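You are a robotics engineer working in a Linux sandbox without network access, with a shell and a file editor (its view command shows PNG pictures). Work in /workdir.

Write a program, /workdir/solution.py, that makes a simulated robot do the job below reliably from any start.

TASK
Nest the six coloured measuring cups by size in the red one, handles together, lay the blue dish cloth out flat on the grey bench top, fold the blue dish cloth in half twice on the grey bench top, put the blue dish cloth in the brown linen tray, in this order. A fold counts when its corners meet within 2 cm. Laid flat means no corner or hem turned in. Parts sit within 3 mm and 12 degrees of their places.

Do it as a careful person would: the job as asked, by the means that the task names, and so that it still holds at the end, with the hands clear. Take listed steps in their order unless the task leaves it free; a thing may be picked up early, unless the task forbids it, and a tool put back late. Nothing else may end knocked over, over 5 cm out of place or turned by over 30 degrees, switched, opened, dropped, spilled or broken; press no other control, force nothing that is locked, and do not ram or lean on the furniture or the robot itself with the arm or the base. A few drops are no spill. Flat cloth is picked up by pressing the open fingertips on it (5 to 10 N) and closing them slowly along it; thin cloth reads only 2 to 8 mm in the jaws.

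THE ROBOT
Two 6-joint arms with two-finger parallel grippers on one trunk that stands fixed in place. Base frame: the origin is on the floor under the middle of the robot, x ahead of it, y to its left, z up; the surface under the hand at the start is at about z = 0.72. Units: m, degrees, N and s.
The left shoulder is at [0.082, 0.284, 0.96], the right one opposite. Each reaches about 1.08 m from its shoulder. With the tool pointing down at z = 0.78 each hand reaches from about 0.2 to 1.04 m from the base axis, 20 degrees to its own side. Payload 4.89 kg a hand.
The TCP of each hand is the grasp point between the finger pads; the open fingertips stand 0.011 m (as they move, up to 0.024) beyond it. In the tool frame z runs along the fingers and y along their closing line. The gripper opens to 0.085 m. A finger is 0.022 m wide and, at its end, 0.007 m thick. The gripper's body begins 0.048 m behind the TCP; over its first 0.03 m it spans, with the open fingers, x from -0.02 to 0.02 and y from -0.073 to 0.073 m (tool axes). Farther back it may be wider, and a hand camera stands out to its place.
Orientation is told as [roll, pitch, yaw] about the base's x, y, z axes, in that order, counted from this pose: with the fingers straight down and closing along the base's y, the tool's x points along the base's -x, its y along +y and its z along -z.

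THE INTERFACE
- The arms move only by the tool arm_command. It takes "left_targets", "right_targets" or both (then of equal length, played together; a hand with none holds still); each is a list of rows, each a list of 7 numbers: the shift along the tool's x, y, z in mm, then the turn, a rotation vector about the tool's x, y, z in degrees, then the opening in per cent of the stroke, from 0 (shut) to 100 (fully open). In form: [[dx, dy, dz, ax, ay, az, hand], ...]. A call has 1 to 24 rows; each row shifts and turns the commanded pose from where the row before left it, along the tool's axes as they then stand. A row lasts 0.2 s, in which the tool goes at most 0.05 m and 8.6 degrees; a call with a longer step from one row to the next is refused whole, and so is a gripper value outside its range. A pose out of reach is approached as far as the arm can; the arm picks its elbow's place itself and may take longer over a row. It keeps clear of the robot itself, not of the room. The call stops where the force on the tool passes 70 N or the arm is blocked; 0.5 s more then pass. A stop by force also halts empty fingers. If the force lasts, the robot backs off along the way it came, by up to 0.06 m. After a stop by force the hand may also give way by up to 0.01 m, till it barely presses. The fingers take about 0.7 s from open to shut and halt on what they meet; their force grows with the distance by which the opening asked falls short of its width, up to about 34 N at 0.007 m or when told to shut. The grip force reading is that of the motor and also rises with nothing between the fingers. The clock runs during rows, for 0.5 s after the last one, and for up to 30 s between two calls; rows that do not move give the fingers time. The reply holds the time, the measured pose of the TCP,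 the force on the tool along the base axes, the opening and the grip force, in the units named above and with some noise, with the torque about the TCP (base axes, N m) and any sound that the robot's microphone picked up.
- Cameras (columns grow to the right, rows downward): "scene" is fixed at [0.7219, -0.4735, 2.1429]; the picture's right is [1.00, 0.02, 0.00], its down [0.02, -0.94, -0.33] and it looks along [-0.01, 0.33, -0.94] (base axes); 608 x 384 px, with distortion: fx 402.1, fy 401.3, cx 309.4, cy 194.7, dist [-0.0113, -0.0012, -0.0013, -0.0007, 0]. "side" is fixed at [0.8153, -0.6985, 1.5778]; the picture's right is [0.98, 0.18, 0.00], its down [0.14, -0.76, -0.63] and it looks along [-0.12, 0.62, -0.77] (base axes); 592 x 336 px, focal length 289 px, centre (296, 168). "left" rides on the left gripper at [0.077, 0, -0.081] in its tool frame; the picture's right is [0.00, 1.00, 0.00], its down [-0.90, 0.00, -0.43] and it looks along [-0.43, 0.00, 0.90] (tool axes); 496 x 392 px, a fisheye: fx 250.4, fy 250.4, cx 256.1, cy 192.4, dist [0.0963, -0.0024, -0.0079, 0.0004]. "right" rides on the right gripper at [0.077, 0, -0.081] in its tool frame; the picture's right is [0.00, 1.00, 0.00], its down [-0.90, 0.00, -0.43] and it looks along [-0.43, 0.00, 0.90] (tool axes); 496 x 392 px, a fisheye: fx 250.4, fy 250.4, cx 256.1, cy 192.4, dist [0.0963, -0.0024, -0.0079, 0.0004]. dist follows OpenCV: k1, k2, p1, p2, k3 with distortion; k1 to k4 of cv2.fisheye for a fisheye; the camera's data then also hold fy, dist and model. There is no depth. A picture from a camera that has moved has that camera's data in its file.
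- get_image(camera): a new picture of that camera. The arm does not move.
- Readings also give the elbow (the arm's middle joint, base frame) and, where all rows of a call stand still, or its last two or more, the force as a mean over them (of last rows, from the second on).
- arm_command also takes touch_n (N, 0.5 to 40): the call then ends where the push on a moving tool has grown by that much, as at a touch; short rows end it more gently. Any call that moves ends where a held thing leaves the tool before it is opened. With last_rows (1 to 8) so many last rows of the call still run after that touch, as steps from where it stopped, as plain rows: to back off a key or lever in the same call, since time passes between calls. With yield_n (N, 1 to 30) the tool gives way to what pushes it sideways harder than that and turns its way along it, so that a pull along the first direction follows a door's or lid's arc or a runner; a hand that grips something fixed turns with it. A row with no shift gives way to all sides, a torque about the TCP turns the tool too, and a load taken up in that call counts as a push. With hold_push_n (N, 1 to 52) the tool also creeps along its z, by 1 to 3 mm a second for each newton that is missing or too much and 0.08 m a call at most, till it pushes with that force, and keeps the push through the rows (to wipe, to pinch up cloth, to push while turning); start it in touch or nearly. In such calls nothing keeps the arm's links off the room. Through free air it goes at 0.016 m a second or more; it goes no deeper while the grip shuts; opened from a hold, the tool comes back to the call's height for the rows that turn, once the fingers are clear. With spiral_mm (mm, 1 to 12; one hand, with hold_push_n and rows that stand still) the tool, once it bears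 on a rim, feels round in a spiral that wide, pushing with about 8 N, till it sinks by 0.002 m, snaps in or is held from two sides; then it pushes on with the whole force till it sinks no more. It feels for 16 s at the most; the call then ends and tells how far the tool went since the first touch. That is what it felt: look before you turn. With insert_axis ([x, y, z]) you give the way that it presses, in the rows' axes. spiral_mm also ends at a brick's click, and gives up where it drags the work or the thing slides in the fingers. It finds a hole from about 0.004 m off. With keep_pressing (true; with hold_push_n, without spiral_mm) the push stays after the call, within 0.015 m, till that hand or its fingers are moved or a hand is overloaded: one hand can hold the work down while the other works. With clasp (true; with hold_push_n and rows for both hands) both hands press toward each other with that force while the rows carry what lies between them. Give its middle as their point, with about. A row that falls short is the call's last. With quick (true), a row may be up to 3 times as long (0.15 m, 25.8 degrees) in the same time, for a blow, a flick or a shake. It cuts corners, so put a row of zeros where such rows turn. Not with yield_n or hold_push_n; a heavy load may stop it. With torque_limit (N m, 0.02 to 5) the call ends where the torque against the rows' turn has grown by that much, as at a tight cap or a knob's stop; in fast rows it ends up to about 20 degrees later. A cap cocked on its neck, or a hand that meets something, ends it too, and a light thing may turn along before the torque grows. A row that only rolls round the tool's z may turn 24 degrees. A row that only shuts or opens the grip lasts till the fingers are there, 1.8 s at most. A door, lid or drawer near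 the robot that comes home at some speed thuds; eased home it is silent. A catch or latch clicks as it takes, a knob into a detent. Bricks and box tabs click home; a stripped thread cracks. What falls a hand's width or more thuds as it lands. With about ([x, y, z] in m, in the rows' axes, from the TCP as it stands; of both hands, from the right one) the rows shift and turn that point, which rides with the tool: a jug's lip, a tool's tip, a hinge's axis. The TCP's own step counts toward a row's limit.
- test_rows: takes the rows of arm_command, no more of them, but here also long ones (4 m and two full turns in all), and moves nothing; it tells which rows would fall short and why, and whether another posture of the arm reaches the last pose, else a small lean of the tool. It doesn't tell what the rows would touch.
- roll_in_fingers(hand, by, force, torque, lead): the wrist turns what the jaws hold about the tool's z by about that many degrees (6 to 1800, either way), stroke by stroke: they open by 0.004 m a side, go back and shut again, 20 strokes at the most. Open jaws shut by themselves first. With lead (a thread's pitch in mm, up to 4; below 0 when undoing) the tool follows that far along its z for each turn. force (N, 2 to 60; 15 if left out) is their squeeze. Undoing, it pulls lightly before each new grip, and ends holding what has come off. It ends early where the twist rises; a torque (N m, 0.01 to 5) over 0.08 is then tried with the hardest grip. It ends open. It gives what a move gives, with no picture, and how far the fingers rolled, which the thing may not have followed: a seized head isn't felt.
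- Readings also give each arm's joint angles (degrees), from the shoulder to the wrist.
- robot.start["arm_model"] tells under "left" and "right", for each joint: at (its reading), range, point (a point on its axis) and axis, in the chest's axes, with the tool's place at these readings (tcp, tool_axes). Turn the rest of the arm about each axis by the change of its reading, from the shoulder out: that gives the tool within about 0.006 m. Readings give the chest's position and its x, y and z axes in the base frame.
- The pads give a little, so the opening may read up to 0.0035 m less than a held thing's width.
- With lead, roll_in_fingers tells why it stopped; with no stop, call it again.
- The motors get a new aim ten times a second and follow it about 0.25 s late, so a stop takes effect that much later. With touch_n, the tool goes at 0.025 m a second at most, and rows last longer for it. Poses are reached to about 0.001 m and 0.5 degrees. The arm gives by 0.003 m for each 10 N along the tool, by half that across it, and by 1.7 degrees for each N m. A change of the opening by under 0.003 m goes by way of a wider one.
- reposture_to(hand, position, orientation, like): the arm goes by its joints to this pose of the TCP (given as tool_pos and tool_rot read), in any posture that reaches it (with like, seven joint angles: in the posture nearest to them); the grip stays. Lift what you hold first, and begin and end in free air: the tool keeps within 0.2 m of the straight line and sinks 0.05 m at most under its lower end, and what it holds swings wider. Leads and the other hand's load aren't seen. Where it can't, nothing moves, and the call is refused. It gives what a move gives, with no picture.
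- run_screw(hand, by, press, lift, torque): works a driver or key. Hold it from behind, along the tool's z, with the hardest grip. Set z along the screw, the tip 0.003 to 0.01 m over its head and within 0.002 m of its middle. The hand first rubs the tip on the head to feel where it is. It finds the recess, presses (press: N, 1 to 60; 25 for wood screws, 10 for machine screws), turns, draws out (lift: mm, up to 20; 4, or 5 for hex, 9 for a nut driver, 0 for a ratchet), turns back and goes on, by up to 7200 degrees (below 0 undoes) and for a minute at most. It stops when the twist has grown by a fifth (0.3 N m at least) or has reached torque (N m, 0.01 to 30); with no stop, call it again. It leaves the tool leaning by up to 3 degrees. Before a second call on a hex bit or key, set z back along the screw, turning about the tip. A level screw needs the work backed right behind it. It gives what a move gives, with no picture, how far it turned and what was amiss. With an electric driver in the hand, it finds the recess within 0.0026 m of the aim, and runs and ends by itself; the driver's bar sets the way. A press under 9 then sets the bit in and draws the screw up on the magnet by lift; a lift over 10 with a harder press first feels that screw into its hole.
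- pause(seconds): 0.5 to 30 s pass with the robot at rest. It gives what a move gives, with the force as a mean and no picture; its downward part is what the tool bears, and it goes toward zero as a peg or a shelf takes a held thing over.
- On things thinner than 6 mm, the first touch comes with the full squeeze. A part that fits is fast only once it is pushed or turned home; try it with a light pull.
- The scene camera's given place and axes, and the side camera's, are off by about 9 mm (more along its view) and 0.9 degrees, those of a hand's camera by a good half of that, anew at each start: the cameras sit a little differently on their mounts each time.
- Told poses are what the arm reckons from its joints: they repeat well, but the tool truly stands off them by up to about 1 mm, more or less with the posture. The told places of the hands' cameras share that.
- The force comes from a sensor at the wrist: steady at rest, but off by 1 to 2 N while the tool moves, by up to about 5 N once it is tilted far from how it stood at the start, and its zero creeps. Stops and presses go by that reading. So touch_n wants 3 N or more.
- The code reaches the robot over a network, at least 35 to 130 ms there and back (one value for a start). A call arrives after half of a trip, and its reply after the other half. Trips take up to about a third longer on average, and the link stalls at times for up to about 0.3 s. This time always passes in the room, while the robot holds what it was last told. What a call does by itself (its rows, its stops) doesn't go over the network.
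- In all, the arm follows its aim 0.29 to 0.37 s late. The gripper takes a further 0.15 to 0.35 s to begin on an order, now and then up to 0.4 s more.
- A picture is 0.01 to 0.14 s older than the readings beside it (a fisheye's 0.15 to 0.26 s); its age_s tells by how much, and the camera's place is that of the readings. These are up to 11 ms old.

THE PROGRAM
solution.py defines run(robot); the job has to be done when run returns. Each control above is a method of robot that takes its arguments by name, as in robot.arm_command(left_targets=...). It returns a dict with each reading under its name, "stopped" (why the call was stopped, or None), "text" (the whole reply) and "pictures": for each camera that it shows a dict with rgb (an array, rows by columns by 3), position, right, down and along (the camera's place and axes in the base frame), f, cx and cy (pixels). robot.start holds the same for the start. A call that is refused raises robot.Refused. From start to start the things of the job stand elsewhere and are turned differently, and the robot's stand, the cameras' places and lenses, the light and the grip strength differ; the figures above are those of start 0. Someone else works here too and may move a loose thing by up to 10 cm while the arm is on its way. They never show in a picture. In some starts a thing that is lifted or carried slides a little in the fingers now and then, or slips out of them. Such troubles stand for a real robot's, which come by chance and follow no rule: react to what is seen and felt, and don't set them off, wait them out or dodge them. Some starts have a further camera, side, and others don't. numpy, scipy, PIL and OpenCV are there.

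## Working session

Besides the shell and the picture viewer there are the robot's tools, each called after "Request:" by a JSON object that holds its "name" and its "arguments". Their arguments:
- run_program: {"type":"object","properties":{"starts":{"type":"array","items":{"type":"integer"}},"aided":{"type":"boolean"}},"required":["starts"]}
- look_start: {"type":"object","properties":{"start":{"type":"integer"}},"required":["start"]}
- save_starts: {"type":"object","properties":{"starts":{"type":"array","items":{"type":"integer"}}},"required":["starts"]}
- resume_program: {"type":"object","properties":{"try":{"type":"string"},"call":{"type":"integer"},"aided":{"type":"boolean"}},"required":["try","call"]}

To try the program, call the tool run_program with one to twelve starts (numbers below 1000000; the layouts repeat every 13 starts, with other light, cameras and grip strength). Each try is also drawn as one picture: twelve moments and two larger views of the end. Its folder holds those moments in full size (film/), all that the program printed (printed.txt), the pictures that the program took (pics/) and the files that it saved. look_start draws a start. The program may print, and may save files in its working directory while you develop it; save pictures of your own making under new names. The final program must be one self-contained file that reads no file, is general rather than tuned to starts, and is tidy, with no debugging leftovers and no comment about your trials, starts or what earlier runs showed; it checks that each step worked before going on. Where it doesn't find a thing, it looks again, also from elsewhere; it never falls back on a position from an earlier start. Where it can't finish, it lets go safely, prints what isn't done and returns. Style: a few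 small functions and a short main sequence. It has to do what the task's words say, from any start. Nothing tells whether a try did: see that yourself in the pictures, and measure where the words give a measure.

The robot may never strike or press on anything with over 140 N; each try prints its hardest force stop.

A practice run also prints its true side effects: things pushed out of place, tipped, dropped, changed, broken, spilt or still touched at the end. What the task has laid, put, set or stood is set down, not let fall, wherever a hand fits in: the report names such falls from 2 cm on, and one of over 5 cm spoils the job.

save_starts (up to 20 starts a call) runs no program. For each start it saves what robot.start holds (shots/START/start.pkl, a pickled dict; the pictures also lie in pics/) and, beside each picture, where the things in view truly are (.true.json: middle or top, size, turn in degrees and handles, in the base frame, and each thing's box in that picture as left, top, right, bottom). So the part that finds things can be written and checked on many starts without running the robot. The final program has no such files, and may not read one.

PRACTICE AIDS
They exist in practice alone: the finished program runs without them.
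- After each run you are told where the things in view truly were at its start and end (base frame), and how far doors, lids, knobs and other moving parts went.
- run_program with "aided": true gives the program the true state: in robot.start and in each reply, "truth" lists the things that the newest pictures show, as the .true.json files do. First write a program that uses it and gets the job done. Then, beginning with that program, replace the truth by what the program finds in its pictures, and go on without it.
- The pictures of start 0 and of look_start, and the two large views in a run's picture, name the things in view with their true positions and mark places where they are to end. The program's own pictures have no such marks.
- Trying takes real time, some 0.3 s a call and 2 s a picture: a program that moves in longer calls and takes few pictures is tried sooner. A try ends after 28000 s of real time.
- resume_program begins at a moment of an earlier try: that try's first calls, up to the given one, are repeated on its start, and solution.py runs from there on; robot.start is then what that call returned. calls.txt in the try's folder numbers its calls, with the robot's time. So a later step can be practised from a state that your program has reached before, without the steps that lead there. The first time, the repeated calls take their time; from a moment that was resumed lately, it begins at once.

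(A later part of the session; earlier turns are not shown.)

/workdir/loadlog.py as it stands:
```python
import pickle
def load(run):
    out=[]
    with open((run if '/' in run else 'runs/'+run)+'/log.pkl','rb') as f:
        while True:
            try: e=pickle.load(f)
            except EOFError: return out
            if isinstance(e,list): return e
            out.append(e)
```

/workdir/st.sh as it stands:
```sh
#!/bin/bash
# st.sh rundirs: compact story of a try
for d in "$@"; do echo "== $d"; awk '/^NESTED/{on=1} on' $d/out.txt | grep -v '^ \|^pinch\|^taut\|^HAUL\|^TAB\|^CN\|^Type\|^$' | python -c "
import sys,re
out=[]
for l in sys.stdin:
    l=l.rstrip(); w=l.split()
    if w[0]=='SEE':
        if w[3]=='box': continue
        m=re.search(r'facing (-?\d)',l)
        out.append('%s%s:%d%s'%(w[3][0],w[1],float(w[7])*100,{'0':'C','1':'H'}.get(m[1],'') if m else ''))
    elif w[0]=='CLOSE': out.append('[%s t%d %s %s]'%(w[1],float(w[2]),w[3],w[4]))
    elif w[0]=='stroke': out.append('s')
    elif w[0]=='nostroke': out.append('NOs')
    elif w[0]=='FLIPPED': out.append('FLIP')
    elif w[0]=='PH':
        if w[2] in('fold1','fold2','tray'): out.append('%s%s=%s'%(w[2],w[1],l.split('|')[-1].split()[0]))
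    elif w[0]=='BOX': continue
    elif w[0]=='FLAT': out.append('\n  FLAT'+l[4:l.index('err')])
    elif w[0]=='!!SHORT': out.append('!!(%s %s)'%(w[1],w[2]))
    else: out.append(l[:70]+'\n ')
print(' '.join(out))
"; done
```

Request:
{"name": "run_program", "arguments": {"starts": [267,268,269,270,271,272,273,274,275,276,277,278], "aided": true}}

```text
start 267: the program ran to its end; ended at 619 s after 297 calls; force stops 0; side effects: none; picture: runs/067_start267/film.png
truly, at the start (base frame, m): orange nesting cup middle [0.677, 0.392, 0.76], turned -90.0 degrees; yellow nesting cup middle [0.452, 0.46, 0.76], turned 100.0 degrees; green nesting cup middle [0.812, 0.194, 0.738], turned -33.0 degrees; blue nesting cup middle [0.573, 0.386, 0.76], turned -90.0 degrees; purple nesting cup middle [0.515, 0.234, 0.748], turned 96.0 degrees; blue dish cloth middle [0.659, -0.074, 0.746], its own corners [[0.61, -0.081, 0.721], [0.637, -0.179, 0.721], [0.691, -0.15, 0.721], [0.715, 0.044, 0.721]], 20% lying open; grey bench top top [0.739, 0.01, 0.72], turned -90.0 degrees; linen tray top [0.712, -0.358, 0.725], turned -105.0 degrees; red nesting cup middle [0.625, 0.295, 0.76], turned 90.0 degrees; drying board middle [0.594, 0.345, 0.726], turned -90.0 degrees; brown linen tray middle [0.712, -0.358, 0.735], turned -105.0 degrees
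truly, at the end (base frame, m): orange nesting cup middle [0.628, 0.297, 0.764], turned 86.0 degrees; yellow nesting cup middle [0.626, 0.3, 0.768], turned 90.0 degrees; green nesting cup middle [0.625, 0.302, 0.772], turned 90.0 degrees; blue nesting cup middle [0.626, 0.303, 0.776], turned 90.0 degrees; purple nesting cup middle [0.625, 0.306, 0.78], turned 90.0 degrees; blue dish cloth middle [0.717, -0.342, 0.728], its own corners [[0.817, -0.283, 0.731], [0.815, -0.286, 0.728], [0.815, -0.289, 0.727], [0.816, -0.289, 0.732]], 27% lying open; grey bench top top [0.739, 0.01, 0.72], turned -90.0 degrees; linen tray top [0.712, -0.358, 0.725], turned -105.0 degrees; drying board middle [0.594, 0.345, 0.726], turned -90.0 degrees; red nesting cup middle [0.625, 0.295, 0.76], turned 90.0 degrees; brown linen tray middle [0.712, -0.358, 0.735], turned -105.0 degrees
truly, parts that move: door lever turns from 0 (shut) to 40 (open) degrees: -0 at the start, -0 to -0 on the way, -0 at the end

start 268: the program ran to its end; ended at 702 s after 327 calls; force stops 0; side effects: none; picture: runs/067_start268/film.png
truly, at the start (base frame, m): orange nesting cup middle [0.727, 0.342, 0.76], turned -90.0 degrees; yellow nesting cup middle [0.509, 0.376, 0.76], turned -108.0 degrees; green nesting cup middle [0.874, 0.315, 0.748], turned -17.0 degrees; blue nesting cup middle [0.623, 0.336, 0.76], turned -90.0 degrees; purple nesting cup middle [0.552, 0.186, 0.76], turned 148.0 degrees; blue dish cloth middle [0.712, -0.09, 0.744], its own corners [[0.659, -0.12, 0.721], [0.708, -0.211, 0.721], [0.734, -0.145, 0.721], [0.715, 0.06, 0.721]], 23% lying open; grey bench top top [0.789, -0.04, 0.72], turned -90.0 degrees; linen tray top [0.728, -0.39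, 0.725], turned -75.0 degrees; red nesting cup middle [0.675, 0.245, 0.76], turned 90.0 degrees; drying board middle [0.644, 0.295, 0.726], turned -90.0 degrees; brown linen tray middle [0.728, -0.39, 0.735], turned -75.0 degrees
truly, at the end (base frame, m): orange nesting cup middle [0.675, 0.246, 0.764], turned 90.0 degrees; yellow nesting cup middle [0.675, 0.247, 0.768], turned 90.0 degrees; green nesting cup middle [0.675, 0.249, 0.772], turned 90.0 degrees; blue nesting cup middle [0.675, 0.251, 0.776], turned 90.0 degrees; purple nesting cup middle [0.675, 0.254, 0.78], turned 89.0 degrees; blue dish cloth middle [0.729, -0.378, 0.729], its own corners [[0.781, -0.28, 0.731], [0.783, -0.278, 0.726], [0.78, -0.276, 0.727], [0.779, -0.277, 0.729]], 27% lying open; grey bench top top [0.789, -0.04, 0.72], turned -90.0 degrees; linen tray top [0.728, -0.39, 0.725], turned -75.0 degrees; drying board middle [0.644, 0.295, 0.726], turned -90.0 degrees; red nesting cup middle [0.675, 0.245, 0.76], turned 90.0 degrees; brown linen tray middle [0.728, -0.39, 0.735], turned -75.0 degrees; door lever middle [0.339, 0.772, 1.021], turned to -0.0 degrees (shut 0.0, open 40.0)
truly, parts that move: door lever turns from 0 (shut) to 40 (open) degrees: -0 at the start, -0 to -0 on the way, -0 at the end
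Once more, since the hem has rolled over in the jaws.

start 269: the program ran to its end; ended at 1035 s after 462 calls; force stops 0; side effects: none; picture: runs/067_start269/film.png
truly, at the start (base frame, m): orange nesting cup middle [0.761, 0.472, 0.75], turned 44.0 degrees; yellow nesting cup middle [0.505, 0.433, 0.76], turned 84.0 degrees; green nesting cup middle [0.873, 0.241, 0.748], turned 22.0 degrees; blue nesting cup middle [0.623, 0.336, 0.76], turned -90.0 degrees; purple nesting cup middle [0.53, 0.255, 0.76], turned 104.0 degrees; blue dish cloth middle [0.726, -0.073, 0.745], its own corners [[0.673, -0.088, 0.721], [0.732, -0.165, 0.721], [0.756, -0.129, 0.721], [0.743, 0.065, 0.721]], 21% lying open; grey bench top top [0.789, -0.04, 0.72], turned -90.0 degrees; linen tray top [0.648, -0.357, 0.725], turned -79.0 degrees; brown linen tray middle [0.648, -0.357, 0.735], turned -79.0 degrees; drying board middle [0.644, 0.295, 0.726], turned -90.0 degrees; red nesting cup middle [0.675, 0.245, 0.76], turned 90.0 degrees
truly, at the end (base frame, m): orange nesting cup middle [0.675, 0.247, 0.764], turned 90.0 degrees; yellow nesting cup middle [0.675, 0.249, 0.768], turned 90.0 degrees; green nesting cup middle [0.675, 0.25, 0.772], turned 90.0 degrees; blue nesting cup middle [0.675, 0.252, 0.776], turned 90.0 degrees; purple nesting cup middle [0.675, 0.253, 0.78], turned 89.0 degrees; blue dish cloth middle [0.643, -0.343, 0.729], its own corners [[0.699, -0.245, 0.731], [0.702, -0.247, 0.731], [0.704, -0.251, 0.732], [0.699, -0.246, 0.729]], 26% lying open; grey bench top top [0.789, -0.04, 0.72], turned -90.0 degrees; linen tray top [0.648, -0.357, 0.725], turned -79.0 degrees; brown linen tray middle [0.648, -0.357, 0.735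], turned -79.0 degrees; drying board middle [0.644, 0.295, 0.726], turned -90.0 degrees; red nesting cup middle [0.675, 0.245, 0.76], turned 90.0 degrees
truly, parts that move: door lever turns from 0 (shut) to 40 (open) degrees: -0 at the start, -0 to -0 on the way, -0 at the end

start 270: the program ran to its end; ended at 522 s after 258 calls; force stops 0; side effects: none; picture: runs/067_start270/film.png
truly, at the start (base frame, m): orange nesting cup middle [0.85, 0.412, 0.76], turned 28.0 degrees; yellow nesting cup middle [0.583, 0.335, 0.76], turned 100.0 degrees; green nesting cup middle [0.971, 0.198, 0.745], turned 11.0 degrees; blue nesting cup middle [0.723, 0.336, 0.76], turned -90.0 degrees; purple nesting cup middle [0.683, 0.182, 0.76], turned -98.0 degrees; blue dish cloth middle [0.744, -0.044, 0.744], its own corners [[0.686, -0.055, 0.721], [0.726, -0.14, 0.721], [0.78, -0.11, 0.721], [0.755, 0.093, 0.731]], 20% lying open; grey bench top top [0.889, -0.04, 0.72], turned -90.0 degrees; linen tray top [0.796, -0.427, 0.725], turned -70.0 degrees; drying board middle [0.744, 0.295, 0.726], turned -90.0 degrees; red nesting cup middle [0.775, 0.245, 0.76], turned 90.0 degrees; brown linen tray middle [0.796, -0.427, 0.735], turned -70.0 degrees; door lever middle [0.439, 0.772, 1.021], turned to -0.0 degrees (shut 0.0, open 40.0)
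truly, at the end (base frame, m): orange nesting cup middle [0.776, 0.247, 0.764], turned 89.0 degrees; yellow nesting cup middle [0.777, 0.249, 0.768], turned 89.0 degrees; green nesting cup middle [0.777, 0.25, 0.772], turned 89.0 degrees; blue nesting cup middle [0.777, 0.253, 0.776], turned 90.0 degrees; purple nesting cup middle [0.777, 0.256, 0.78], turned 90.0 degrees; blue dish cloth middle [0.795, -0.423, 0.729], its own corners [[0.841, -0.321, 0.726], [0.839, -0.323, 0.732], [0.839, -0.317, 0.728], [0.842, -0.32, 0.728]], 27% lying open; grey bench top top [0.889, -0.04, 0.72], turned -90.0 degrees; linen tray top [0.796, -0.427, 0.725], turned -70.0 degrees; drying board middle [0.744, 0.295, 0.726], turned -90.0 degrees; door lever middle [0.439, 0.772, 1.021], turned to -0.0 degrees (shut 0.0, open 40.0); brown linen tray middle [0.796, -0.427, 0.735], turned -70.0 degrees; red nesting cup middle [0.776, 0.245, 0.76], turned 89.0 degrees
truly, parts that move: door lever turns from 0 (shut) to 40 (open) degrees: -0 at the start, -0 to -0 on the way, -0 at the end

start 271: the program ran to its end; ended at 634 s after 293 calls; force stops 0; side effects: none; picture: runs/067_start271/film.png
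truly, at the start (base frame, m): orange nesting cup middle [0.85, 0.443, 0.756], turned -9.0 degrees; yellow nesting cup middle [0.588, 0.375, 0.76], turned 86.0 degrees; green nesting cup middle [0.863, 0.166, 0.76], turned -91.0 degrees; blue nesting cup middle [0.716, 0.415, 0.76], turned 83.0 degrees; purple nesting cup middle [0.624, 0.184, 0.76], turned -179.0 degrees; blue dish cloth middle [0.716, -0.066, 0.742], its own corners [[0.662, -0.059, 0.721], [0.678, -0.152, 0.721], [0.703, -0.136, 0.722], [0.819, 0.02, 0.721]], 22% lying open; grey bench top top [0.889, -0.04, 0.72], turned -90.0 degrees; linen tray top [0.87, -0.423, 0.725], turned -121.0 degrees; drying board middle [0.744, 0.295, 0.726], turned -90.0 degrees; red nesting cup middle [0.775, 0.245, 0.76], turned 90.0 degrees; door lever middle [0.439, 0.772, 1.021], turned to -0.0 degrees (shut 0.0, open 40.0)
truly, at the end (base frame, m): orange nesting cup middle [0.776, 0.247, 0.764], turned 90.0 degrees; yellow nesting cup middle [0.777, 0.249, 0.768], turned 89.0 degrees; green nesting cup middle [0.777, 0.25, 0.772], turned 89.0 degrees; blue nesting cup middle [0.777, 0.251, 0.776], turned 89.0 degrees; purple nesting cup middle [0.778, 0.253, 0.78], turned 87.0 degrees; blue dish cloth middle [0.869, -0.405, 0.729], its own corners [[0.851, -0.294, 0.727], [0.845, -0.293, 0.728], [0.851, -0.296, 0.73], [0.853, -0.296, 0.726]], 27% lying open; grey bench top top [0.889, -0.04, 0.72], turned -90.0 degrees; linen tray top [0.87, -0.423, 0.725], turned -121.0 degrees; drying board middle [0.744, 0.295, 0.726], turned -90.0 degrees; door lever middle [0.439, 0.772, 1.021], turned to -0.0 degrees (shut 0.0, open 40.0); red nesting cup middle [0.775, 0.245, 0.76], turned 90.0 degrees; brown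 linen tray middle [0.87, -0.423, 0.735], turned -121.0 degrees
truly, parts that move: door lever turns from 0 (shut) to 40 (open) degrees: -0 at the start, -0 to -0 on the way, -0 at the end

start 272: the program ran to its end; ended at 805 s after 399 calls; force stops 0; side effects: none; picture: runs/067_start272/film.png
truly, at the start (base frame, m): orange nesting cup middle [0.727, 0.342, 0.76], turned -90.0 degrees; yellow nesting cup middle [0.491, 0.425, 0.76], turned 95.0 degrees; green nesting cup middle [0.876, 0.231, 0.738], turned -14.0 degrees; blue nesting cup middle [0.623, 0.337, 0.76], turned -90.0 degrees; purple nesting cup middle [0.511, 0.265, 0.76], turned 161.0 degrees; blue dish cloth middle [0.609, -0.072, 0.744], its own corners [[0.556, -0.075, 0.721], [0.601, -0.155, 0.721], [0.615, -0.126, 0.721], [0.649, 0.063, 0.721]], 22% lying open; grey bench top top [0.789, -0.04, 0.72], turned -90.0 degrees; linen tray top [0.727, -0.394, 0.725], turned -124.0 degrees; red nesting cup middle [0.675, 0.246, 0.76], turned 90.0 degrees; drying board middle [0.644, 0.295, 0.726], turned -90.0 degrees
truly, at the end (base frame, m): orange nesting cup middle [0.674, 0.247, 0.764], turned 91.0 degrees; yellow nesting cup middle [0.674, 0.25, 0.768], turned 91.0 degrees; green nesting cup middle [0.674, 0.252, 0.772], turned 91.0 degrees; blue nesting cup middle [0.673, 0.252, 0.776], turned 91.0 degrees; purple nesting cup middle [0.673, 0.255, 0.78], turned 91.0 degrees; blue dish cloth middle [0.719, -0.379, 0.728], its own corners [[0.696, -0.269, 0.727], [0.692, -0.27, 0.728], [0.699, -0.27, 0.731], [0.699, -0.269, 0.726]], 27% lying open; grey bench top top [0.789, -0.04, 0.72], turned -90.0 degrees; linen tray top [0.727, -0.394, 0.725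], turned -124.0 degrees; drying board middle [0.644, 0.295, 0.726], turned -90.0 degrees; red nesting cup middle [0.673, 0.245, 0.76], turned 90.0 degrees; brown linen tray middle [0.727, -0.394, 0.735], turned -124.0 degrees; door lever middle [0.339, 0.772, 1.021], turned to -0.0 degrees (shut 0.0, open 40.0)
truly, parts that move: door lever turns from 0 (shut) to 40 (open) degrees: -0 at the start, -0 to -0 on the way, -0 at the end

start 273: the program ran to its end; ended at 596 s after 276 calls; force stops 0; side effects: none; picture: runs/067_start273/film.png
truly, at the start (base frame, m): orange nesting cup middle [0.797, 0.457, 0.748], turned 177.0 degrees; yellow nesting cup middle [0.599, 0.431, 0.758], turned -48.0 degrees; green nesting cup middle [0.904, 0.325, 0.76], turned 19.0 degrees; blue nesting cup middle [0.723, 0.336, 0.76], turned -90.0 degrees; purple nesting cup middle [0.671, 0.255, 0.76], turned 90.0 degrees; blue dish cloth middle [0.705, -0.099, 0.743], its own corners [[0.649, -0.088, 0.721], [0.642, -0.199, 0.721], [0.696, -0.16, 0.721], [0.766, 0.028, 0.721]], 22% lying open; grey bench top top [0.889, -0.04, 0.72], turned -90.0 degrees; linen tray top [0.818, -0.374, 0.725], turned -75.0 degrees; brown linen tray middle [0.818, -0.374, 0.735], turned -75.0 degrees; drying board middle [0.744, 0.295, 0.726], turned -90.0 degrees; red nesting cup middle [0.775, 0.245, 0.76], turned 90.0 degrees
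truly, at the end (base frame, m): orange nesting cup middle [0.775, 0.249, 0.764], turned 90.0 degrees; yellow nesting cup middle [0.775, 0.25, 0.768], turned 91.0 degrees; green nesting cup middle [0.775, 0.252, 0.772], turned 90.0 degrees; blue nesting cup middle [0.775, 0.254, 0.776], turned 90.0 degrees; purple nesting cup middle [0.775, 0.256, 0.78], turned 90.0 degrees; blue dish cloth middle [0.819, -0.363, 0.729], its own corners [[0.877, -0.269, 0.726], [0.875, -0.268, 0.732], [0.871, -0.261, 0.728], [0.878, -0.267, 0.728]], 27% lying open; grey bench top top [0.889, -0.04, 0.72], turned -90.0 degrees; linen tray top [0.818, -0.374, 0.725], turned -75.0 degrees; drying board middle [0.744, 0.295, 0.726], turned -90.0 degrees; red nesting cup middle [0.775, 0.245, 0.76], turned 90.0 degrees; brown linen tray middle [0.818, -0.374, 0.735], turned -75.0 degrees
truly, parts that move: door lever turns from 0 (shut) to 40 (open) degrees: -0 at the start, -0 to -0 on the way, -0 at the end

start 274: the program ran to its end; ended at 628 s after 292 calls; force stops 0; side effects: none; picture: runs/067_start274/film.png
truly, at the start (base frame, m): orange nesting cup middle [0.764, 0.463, 0.75], turned 46.0 degrees; yellow nesting cup middle [0.519, 0.34, 0.76], turned -90.0 degrees; green nesting cup middle [0.827, 0.186, 0.76], turned -31.0 degrees; blue nesting cup middle [0.623, 0.336, 0.76], turned -90.0 degrees; purple nesting cup middle [0.571, 0.255, 0.76], turned 90.0 degrees; blue dish cloth middle [0.612, -0.096, 0.741], its own corners [[0.55, -0.092, 0.721], [0.564, -0.186, 0.721], [0.636, -0.17, 0.721], [0.697, 0.012, 0.721]], 22% lying open; grey bench top top [0.789, -0.04, 0.72], turned -90.0 degrees; linen tray top [0.718, -0.419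, 0.725], turned -90.0 degrees; drying board middle [0.644, 0.295, 0.726], turned -90.0 degrees; red nesting cup middle [0.675, 0.245, 0.76], turned 90.0 degrees; brown linen tray middle [0.718, -0.419, 0.735], turned -90.0 degrees
truly, at the end (base frame, m): orange nesting cup middle [0.675, 0.247, 0.764], turned 90.0 degrees; yellow nesting cup middle [0.676, 0.249, 0.768], turned 90.0 degrees; green nesting cup middle [0.676, 0.251, 0.772], turned 90.0 degrees; blue nesting cup middle [0.676, 0.252, 0.776], turned 89.0 degrees; purple nesting cup middle [0.676, 0.255, 0.78], turned 90.0 degrees; blue dish cloth middle [0.721, -0.407, 0.729], its own corners [[0.801, -0.328, 0.726], [0.797, -0.328, 0.732], [0.8, -0.323, 0.728], [0.803, -0.328, 0.728]], 26% lying open; grey bench top top [0.789, -0.04, 0.72], turned -90.0 degrees; linen tray top [0.718, -0.419, 0.725], turned -90.0 degrees; drying board middle [0.644, 0.295, 0.726], turned -90.0 degrees; brown linen tray middle [0.718, -0.419, 0.735], turned -90.0 degrees; red nesting cup middle [0.675, 0.245, 0.76], turned 90.0 degrees; door lever middle [0.339, 0.772, 1.021], turned to -0.0 degrees (shut 0.0, open 40.0)
truly, parts that move: door lever turns from 0 (shut) to 40 (open) degrees: -0 at the start, -0 to -0 on the way, -0 at the end

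start 275: the program ran to its end; ended at 715 s after 325 calls; force stops 0; side effects: none; picture: runs/067_start275/film.png
truly, at the start (base frame, m): orange nesting cup middle [0.727, 0.442, 0.76], turned -90.0 degrees; yellow nesting cup middle [0.491, 0.374, 0.76], turned -71.0 degrees; green nesting cup middle [0.808, 0.251, 0.748], turned 16.0 degrees; blue nesting cup middle [0.623, 0.436, 0.76], turned -90.0 degrees; purple nesting cup middle [0.522, 0.221, 0.748], turned -130.0 degrees; blue dish cloth middle [0.646, -0.014, 0.74], its own corners [[0.592, -0.044, 0.721], [0.643, -0.118, 0.721], [0.68, -0.081, 0.721], [0.668, 0.14, 0.721]], 23% lying open; grey bench top top [0.789, 0.06, 0.72], turned -90.0 degrees; linen tray top [0.749, -0.273, 0.725], turned -67.0 degrees; red nesting cup middle [0.675, 0.345, 0.76], turned 90.0 degrees; drying board middle [0.644, 0.395, 0.726], turned -90.0 degrees; brown linen tray middle [0.749, -0.273, 0.735], turned -67.0 degrees
truly, at the end (base frame, m): orange nesting cup middle [0.674, 0.347, 0.764], turned 90.0 degrees; yellow nesting cup middle [0.675, 0.349, 0.768], turned 89.0 degrees; green nesting cup middle [0.674, 0.35, 0.772], turned 90.0 degrees; blue nesting cup middle [0.674, 0.351, 0.776], turned 90.0 degrees; purple nesting cup middle [0.674, 0.355, 0.78], turned 90.0 degrees; blue dish cloth middle [0.743, -0.254, 0.729], its own corners [[0.783, -0.147, 0.73], [0.788, -0.151, 0.728], [0.787, -0.151, 0.726], [0.787, -0.152, 0.732]], 27% lying open; grey bench top top [0.789, 0.06, 0.72], turned -90.0 degrees; linen tray top [0.749, -0.274, 0.725], turned -67.0 degrees; red nesting cup middle [0.675, 0.345, 0.76], turned 90.0 degrees; drying board middle [0.644, 0.395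, 0.726], turned -90.0 degrees; brown linen tray middle [0.749, -0.274, 0.735], turned -67.0 degrees

start 276: the program ran to its end; ended at 659 s after 302 calls; force stops 0; side effects: none; picture: runs/067_start276/film.png
truly, at the start (base frame, m): orange nesting cup middle [0.777, 0.392, 0.76], turned -90.0 degrees; yellow nesting cup middle [0.557, 0.446, 0.76], turned 18.0 degrees; green nesting cup middle [0.87, 0.181, 0.748], turned -15.0 degrees; blue nesting cup middle [0.673, 0.386, 0.76], turned -90.0 degrees; purple nesting cup middle [0.605, 0.278, 0.76], turned 2.0 degrees; blue dish cloth middle [0.627, -0.032, 0.74], its own corners [[0.583, -0.053, 0.721], [0.633, -0.136, 0.721], [0.658, -0.094, 0.722], [0.652, 0.131, 0.723]], 24% lying open; grey bench top top [0.839, 0.01, 0.72], turned -90.0 degrees; linen tray top [0.717, -0.298, 0.725], turned -85.0 degrees; brown linen tray middle [0.717, -0.298, 0.735], turned -85.0 degrees; drying board middle [0.694, 0.345, 0.726], turned -90.0 degrees; red nesting cup middle [0.725, 0.295, 0.76], turned 90.0 degrees
truly, at the end (base frame, m): orange nesting cup middle [0.725, 0.296, 0.764], turned 90.0 degrees; yellow nesting cup middle [0.725, 0.299, 0.768], turned 90.0 degrees; green nesting cup middle [0.725, 0.3, 0.772], turned 89.0 degrees; blue nesting cup middle [0.725, 0.302, 0.776], turned 90.0 degrees; purple nesting cup middle [0.725, 0.305, 0.78], turned 90.0 degrees; blue dish cloth middle [0.718, -0.283, 0.729], its own corners [[0.793, -0.197, 0.729], [0.791, -0.198, 0.727], [0.793, -0.201, 0.726], [0.79, -0.203, 0.731]], 26% lying open; grey bench top top [0.839, 0.01, 0.72], turned -90.0 degrees; linen tray top [0.717, -0.298, 0.725], turned -85.0 degrees;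 drying board middle [0.694, 0.345, 0.726], turned -90.0 degrees; red nesting cup middle [0.725, 0.295, 0.76], turned 90.0 degrees; brown linen tray middle [0.717, -0.298, 0.735], turned -85.0 degrees; door lever middle [0.389, 0.822, 1.021], turned to -0.0 degrees (shut 0.0, open 40.0)
truly, parts that move: door lever turns from 0 (shut) to 40 (open) degrees: -0 at the start, -0 to -0 on the way, -0 at the end

start 277: the program ran to its end; ended at 580 s after 277 calls; force stops 0; side effects: none; picture: runs/067_start277/film.png
truly, at the start (base frame, m): orange nesting cup middle [0.889, 0.425, 0.76], turned 139.0 degrees; yellow nesting cup middle [0.608, 0.478, 0.747], turned 95.0 degrees; green nesting cup middle [0.946, 0.225, 0.748], turned -94.0 degrees; blue nesting cup middle [0.722, 0.42, 0.76], turned 100.0 degrees; purple nesting cup middle [0.671, 0.255, 0.76], turned 90.0 degrees; blue dish cloth middle [0.816, -0.108, 0.741], its own corners [[0.771, -0.133, 0.721], [0.848, -0.199, 0.721], [0.855, -0.168, 0.724], [0.787, 0.044, 0.721]], 23% lying open; grey bench top top [0.889, -0.04, 0.72], turned -90.0 degrees; linen tray top [0.884, -0.346, 0.725], turned -101.0 degrees; drying board middle [0.744, 0.295, 0.726], turned -90.0 degrees; red nesting cup middle [0.775, 0.245, 0.76], turned 90.0 degrees
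truly, at the end (base frame, m): orange nesting cup middle [0.775, 0.247, 0.764], turned 90.0 degrees; yellow nesting cup middle [0.775, 0.249, 0.768], turned 90.0 degrees; green nesting cup middle [0.774, 0.251, 0.772], turned 90.0 degrees; blue nesting cup middle [0.775, 0.252, 0.776], turned 91.0 degrees; purple nesting cup middle [0.776, 0.254, 0.78], turned 90.0 degrees; blue dish cloth middle [0.886, -0.347, 0.729], its own corners [[0.979, -0.285, 0.728], [0.977, -0.278, 0.728], [0.98, -0.287, 0.733], [0.979, -0.287, 0.726]], 26% lying open; grey bench top top [0.889, -0.04, 0.72], turned -90.0 degrees; linen tray top [0.884, -0.346, 0.725], turned -101.0 degrees; drying board middle [0.744, 0.295, 0.726], turned -90.0 degrees; red nesting cup middle [0.775, 0.245, 0.76], turned 90.0 degrees
Once more, since the hem has rolled over in the jaws.

start 278: the program ran to its end; ended at 1119 s after 495 calls; force stops 0; side effects: none; picture: runs/067_start278/film.png
truly, at the start (base frame, m): orange nesting cup middle [0.862, 0.414, 0.76], turned 3.0 degrees; yellow nesting cup middle [0.605, 0.402, 0.76], turned -27.0 degrees; green nesting cup middle [0.915, 0.224, 0.76], turned -33.0 degrees; blue nesting cup middle [0.723, 0.336, 0.76], turned -90.0 degrees; purple nesting cup middle [0.615, 0.231, 0.76], turned 102.0 degrees; blue dish cloth middle [0.709, -0.074, 0.743], its own corners [[0.656, -0.065, 0.721], [0.662, -0.158, 0.721], [0.694, -0.155, 0.721], [0.805, 0.047, 0.721]], 23% lying open; grey bench top top [0.889, -0.04, 0.72], turned -90.0 degrees; linen tray top [0.832, -0.434, 0.725], turned -128.0 degrees; red nesting cup middle [0.775, 0.245, 0.76], turned 90.0 degrees; drying board middle [0.744, 0.295, 0.726],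 turned -90.0 degrees
truly, at the end (base frame, m): orange nesting cup middle [0.777, 0.247, 0.764], turned 85.0 degrees; yellow nesting cup middle [0.775, 0.25, 0.768], turned 89.0 degrees; green nesting cup middle [0.775, 0.251, 0.772], turned 90.0 degrees; blue nesting cup middle [0.775, 0.252, 0.776], turned 89.0 degrees; purple nesting cup middle [0.774, 0.255, 0.78], turned 89.0 degrees; blue dish cloth middle [0.829, -0.428, 0.729], its own corners [[0.818, -0.318, 0.726], [0.818, -0.32, 0.734], [0.817, -0.314, 0.731], [0.823, -0.336, 0.729]], 26% lying open; grey bench top top [0.889, -0.04, 0.72], turned -90.0 degrees; linen tray top [0.832, -0.434, 0.725], turned -128.0 degrees; drying board middle [0.744, 0.295, 0.726], turned -90.0 degrees; door lever middle [0.439, 0.772, 1.021], turned to -0.0 degrees (shut 0.0, open 40.0); red nesting cup middle [0.775, 0.245, 0.76], turned 90.0 degrees; brown linen tray middle [0.832, -0.434, 0.735], turned -128.0 degrees
truly, parts that move: door lever turns from 0 (shut) to 40 (open) degrees: -0 at the start, -0 to -0 on the way, -0 at the end
Once more, since the corners of a fold don't meet.
```

```bash
cd /workdir && python orient.py runs/067_* 2>&1 | tail -30; ./st.sh runs/067_*
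```

```text
067t267 pair0-3 f1= 2 | f2   1  -1   2   7 = 9 | slid   1  -1   1   7 = 9 | taken   0   0   0   6 = 9  4.8| tray   2  -2  -2   4 = 7  4.4
067t268 pair0-3 f1= 3 | f2   2  -2  -6  -2 = 9 | slid   2  -2  -6  -2 = 8 | taken   2  -2  -6  -2 = 8  5.7| tray   2  -2  -2   0 = 6  4.7
067t269 pair0-3 f1=18 | f2   0   0  -5  -4 = 6 | slid   0   0  -4  -4 = 6 | taken   0   0  -4  -4 = 7  4.1| tray   0   0  -6  -2 = 8  4.1
067t270 pair0-3 f1= 5 | f2  -1   1   8  11 =12 | slid  -2   2   6  10 =12 | taken  -1   1   3   8 = 9  5.3| tray   0   0  -2   4 = 7  5.0
067t271 pair0-3 f1= 4 | f2   2  -2   8  12 =15 | slid   2  -2   6  14 =16 | taken   2  -2   6  12 =14  4.7| tray   2  -2   0   6 = 9  4.3
067t272 pair0-3 f1=16 | f2   0   0   0   3 = 6 | slid   0   0  -2   4 = 8 | taken   0   0  -2   4 = 8  5.7| tray   2  -2  -2   4 = 8  4.4
067t273 pair0-3 f1= 5 | f2   0   0   8  14 =15 | slid   0   0   8  14 =15 | taken   0   0   6  14 =15  6.5| tray   1  -1   0   8 =10  4.3
067t274 pair0-3 f1= 8 | f2  -2   2   1   4 = 7 | slid  -2   2   1   5 = 7 | taken  -2   2   0   4 = 6  4.8| tray   0   0   0   5 = 7  4.4
067t275 pair0-3 f1= 5 | f2  -2   2   3   9 =12 | slid  -2   2   2   8 =12 | taken  -2   2   1   8 =11  4.9| tray   0   0  -1   5 = 7  4.6
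067t276 pair0-3 f1= 4 | f2   2  -2  -4   0 = 7 | slid   2  -2  -4   0 = 7 | taken   2  -2  -4   0 = 7  5.2| tray   2  -2  -4   2 = 7  4.8
067t277 pair0-3 f1=15 | f2   0   0  10  16 =16 | slid   0   0  10  14 =15 | taken   0   0   8  12 =13  5.5| tray   1  -1   0   8 =11  4.5
067t278 pair0-3 f1=16 | f2  -6   6  10  14 =22 | slid  -6   6   9  13 =22 | taken  -8   8   8  12 =22  4.4| tray  -8   8   6  12 =23  3.9
== runs/067_start267
NESTED 209.2
  p0:15H p1:53C p2:92H o3:84 [#40 t336 wbbw c35,c35,c54,c54,c55,c55,c34,c34,c15,c15,c21,c21,t11] FLIP o4:95 [#46 t408 wbbw ok] 
  FLAT [336, 337, 335, 329] 0.729  fold1#60=2 fold2#69=9 SIDE [0.519, -0.011] box -8 true [0.006, 0.008]
  DROOP [[6.0, 8.0], [8.0, 12.0]]
  tray#74=7 INTRAY [-0.017, 0.0]
  STACKED #75 0.006
 
== runs/067_start268
NESTED 182.9
  p0:18H p1:41H p2:67C !!(left 274.4) !!(right 274.4) p3:68H p4:84C o5:94 [#35 t367 wbbw c19,c19] s s o6:95 [#40 t405 wbbw ok] 
  FLAT [329, 324, 332, 334] 0.73  FLIP SPOILT the hem has rolled over in the jaws 483.7
  o7:97 [#55 t514 wbbw ok] 
  FLAT [336, 332, 337, 336] 0.728  fold1#69=3 fold2#76=9 SIDE [0.578, -0.031] box 0 true [0.0, 0.001]
  DROOP [[2.0, 3.0], [3.0, 1.0]]
  tray#81=6 INTRAY [-0.009, 0.003]
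  STACKED #82 0.004
 
== runs/067_start269
NESTED 154.7
  p0:17H p1:51H !!(left 216.4) !!(right 216.4) p2:52C p3:67C o4:94 [#31 t310 wbbw t12,t9,t13] s s s p5:59H p6:62H p7:84C p8:97H o9:90 [#43 t497 bwwb c17,c17,c23,c23,c16,c16,t8] s s s s s s s o10:92 [#48 t583 bwwb c14,c14,c16,c16,c11,c11] s s s s s s o11:92 [#53 t659 bwwb c12,c12,c15,c15] s s s s o12:92 [#58 t717 bwwb c13,c13,c13,c13] FLIP o13:98 [#64 t788 bwwb c18,c18] s s o14:97 [#69 t825 bwwb ok] 
  FLAT [334, 335, 332, 332] 0.73  fold1#87=18 fold2#94=6 SIDE [0.569, -0.019] box -5 true [0.004, 0.004]
  DROOP [[5.0, 5.0], [5.0, 4.0]]
  tray#99=8 INTRAY [-0.01, -0.003]
  STACKED #100 0.004
 
== runs/067_start270
NESTED 192.8
  p0:16H p1:41H p2:83C o3:96 [#35 t322 bwwb ok] 
  FLAT [337, 330, 334, 334] 0.728  fold1#49=5 fold2#58=12 SIDE [0.683, -0.05] box -14 true [-0.001, 0.002]
  DROOP [[-2.0, -2.0], [1.0, 3.0]]
  tray#63=7 INTRAY [-0.001, 0.002]
  STACKED #64 0.004
 
== runs/067_start271
NESTED 179.5
  p0:19H p1:35H p2:62H p3:88C p4:96H o5:82 [#38 t377 bwwb c42,c42,c47,c47,c45,c45,c36,c36,c32,c32,c12,c12] FLIP o6:96 [#44 t447 bwwb ok] 
  FLAT [337, 337, 335, 328] 0.727  fold1#58=4 fold2#65=15 SIDE [0.677, -0.043] box -13 true [0.003, 0.005]
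  DROOP [[3.0, 7.0], [4.0, 7.0]]
  tray#70=9 INTRAY [-0.002, 0.015]
  STACKED #71 0.003
 
== runs/067_start272
NESTED 316.1
  p0:18H p1:39H p2:70C p3:80H p4:84C o5:95 [#52 t496 bwwb t12,t7] s s o6:95 [#57 t531 bwwb t10,t9] FLIP o7:96 [#63 t599 bwwb t8] s o8:96 [#68 t623 bwwb ok] 
  FLAT [333, 333, 333, 329] 0.731  fold1#82=16 fold2#89=6 SIDE [0.575, -0.031] box -12 true [0.001, 0.002]
  DROOP [[3.0, 7.0], [6.0, 9.0]]
  tray#94=8 INTRAY [-0.01, 0.009]
  STACKED #95 0.004
 
== runs/067_start273
NESTED 170.1
  p0:18H p1:51H p2:85C p3:94H o4:80 [#34 t332 bwwb c41,c41,c57,c57,c51,c51,c49,c49,c42,c42,c15,c15,c14,c14,t8] FLIP o5:97 [#40 t404 bwwb ok] 
  FLAT [336, 331, 336, 338] 0.726  fold1#54=5 fold2#61=15 SIDE [0.684, -0.025] box -11 true [-0.0, 0.002]
  DROOP [[0.0, -1.0], [0.0, -4.0]]
  tray#66=10 INTRAY [-0.007, 0.003]
  STACKED #67 0.003
 
== runs/067_start274
NESTED 165.2
  p0:19H p1:34H !!(left 229.2) !!(right 229.2) p2:34H p3:50H p4:82C p5:89C o6:96 [#34 t371 bwwb t12] s o7:95 [#39 t399 bwwb ok] 
  FLAT [334, 331, 329, 333] 0.73  fold1#57=8 fold2#66=7 SIDE [0.574, -0.061] box -12 true [0.0, 0.002]
  DROOP [[1.0, 4.0], [3.0, 8.0]]
  tray#71=7 INTRAY [-0.008, 0.003]
  STACKED #72 0.008
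 
== runs/067_start275
NESTED 283.9
  p0:20H p1:51H p2:68H p3:77H p4:87C p5:90C p6:88C o7:96 [#45 t527 wbbw ok] 
  FLAT [334, 334, 329, 334] 0.728  fold1#59=5 fold2#66=12 SIDE [0.572, 0.076] box -12 true [0.013, 0.014]
  DROOP [[15.0, 13.0], [16.0, 16.0]]
  tray#71=7 INTRAY [-0.016, 0.001]
  STACKED #72 0.006
 
== runs/067_start276
NESTED 175.2
  p0:18H p1:29H p2:25H p3:48H p4:78C o5:93 [#36 t374 wbbw t14] s o6:94 [#41 t402 wbbw t13] FLIP o7:96 [#47 t472 wbbw ok] 
  FLAT [334, 335, 333, 330] 0.73  fold1#61=4 fold2#68=7 SIDE [0.636, 0.026] box 0 true [0.001, 0.002]
  DROOP [[2.0, 4.0], [3.0, 5.0]]
  tray#73=7 INTRAY [-0.013, 0.003]
  STACKED #74 0.006
 
== runs/067_start277
NESTED 152.8
  p0:19H p1:53H p2:84C o3:94 [#30 t274 bwwb ok] 
  FLAT [328, 333, 324, 328] 0.733  FLIP SPOILT the hem has rolled over in the jaws 353.3
  o4:94 [#45 t384 bwwb ok] 
  FLAT [335, 337, 327, 321] 0.734  fold1#59=15 fold2#66=16 SIDE [0.683, -0.009] box -12 true [-0.001, -0.001]
  DROOP [[-3.0, -3.0], [-2.0, 1.0]]
  tray#71=11 INTRAY [-0.001, 0.003]
  STACKED #72 0.003
 
== runs/067_start278
NESTED 152.7
  p0:20H p1:36H !!(left 217.8) !!(right 217.8) p2:41H !!(left 243.3) !!(right 243.3) p3:45H p4:58H p5:62H p6:69C p7:84H p8:77C o9:96 [#36 t461 bwwb t12] s o10:95 [#41 t486 bwwb t11] FLIP o11:97 [#47 t555 bwwb t10] s o12:97 [#52 t581 bwwb ok] 
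  FLAT [333, 334, 333, 328] 0.729  EAR #65
  EAR #66
  SPOILT the corners of a fold don't meet 646.1
  p13:48C p14:45C p15:50H p16:88C o17:95 [#74 t801 bwwb c15,c15,t12,t10] s s s s o18:96 [#80 t871 bwwb c14,c14,t10] s s s o19:96 [#85 t916 bwwb ok] 
  FLAT [327, 332, 333, 333] 0.73  fold1#99=16 fold2#108=22 SIDE [0.675, -0.056] box -10 true [0.001, 0.001]
  DROOP [[-0.0, 1.0], [2.0, 4.0]]
  tray#113=23 INTRAY [0.001, 0.003]
  STACKED #114 0.004
 
```

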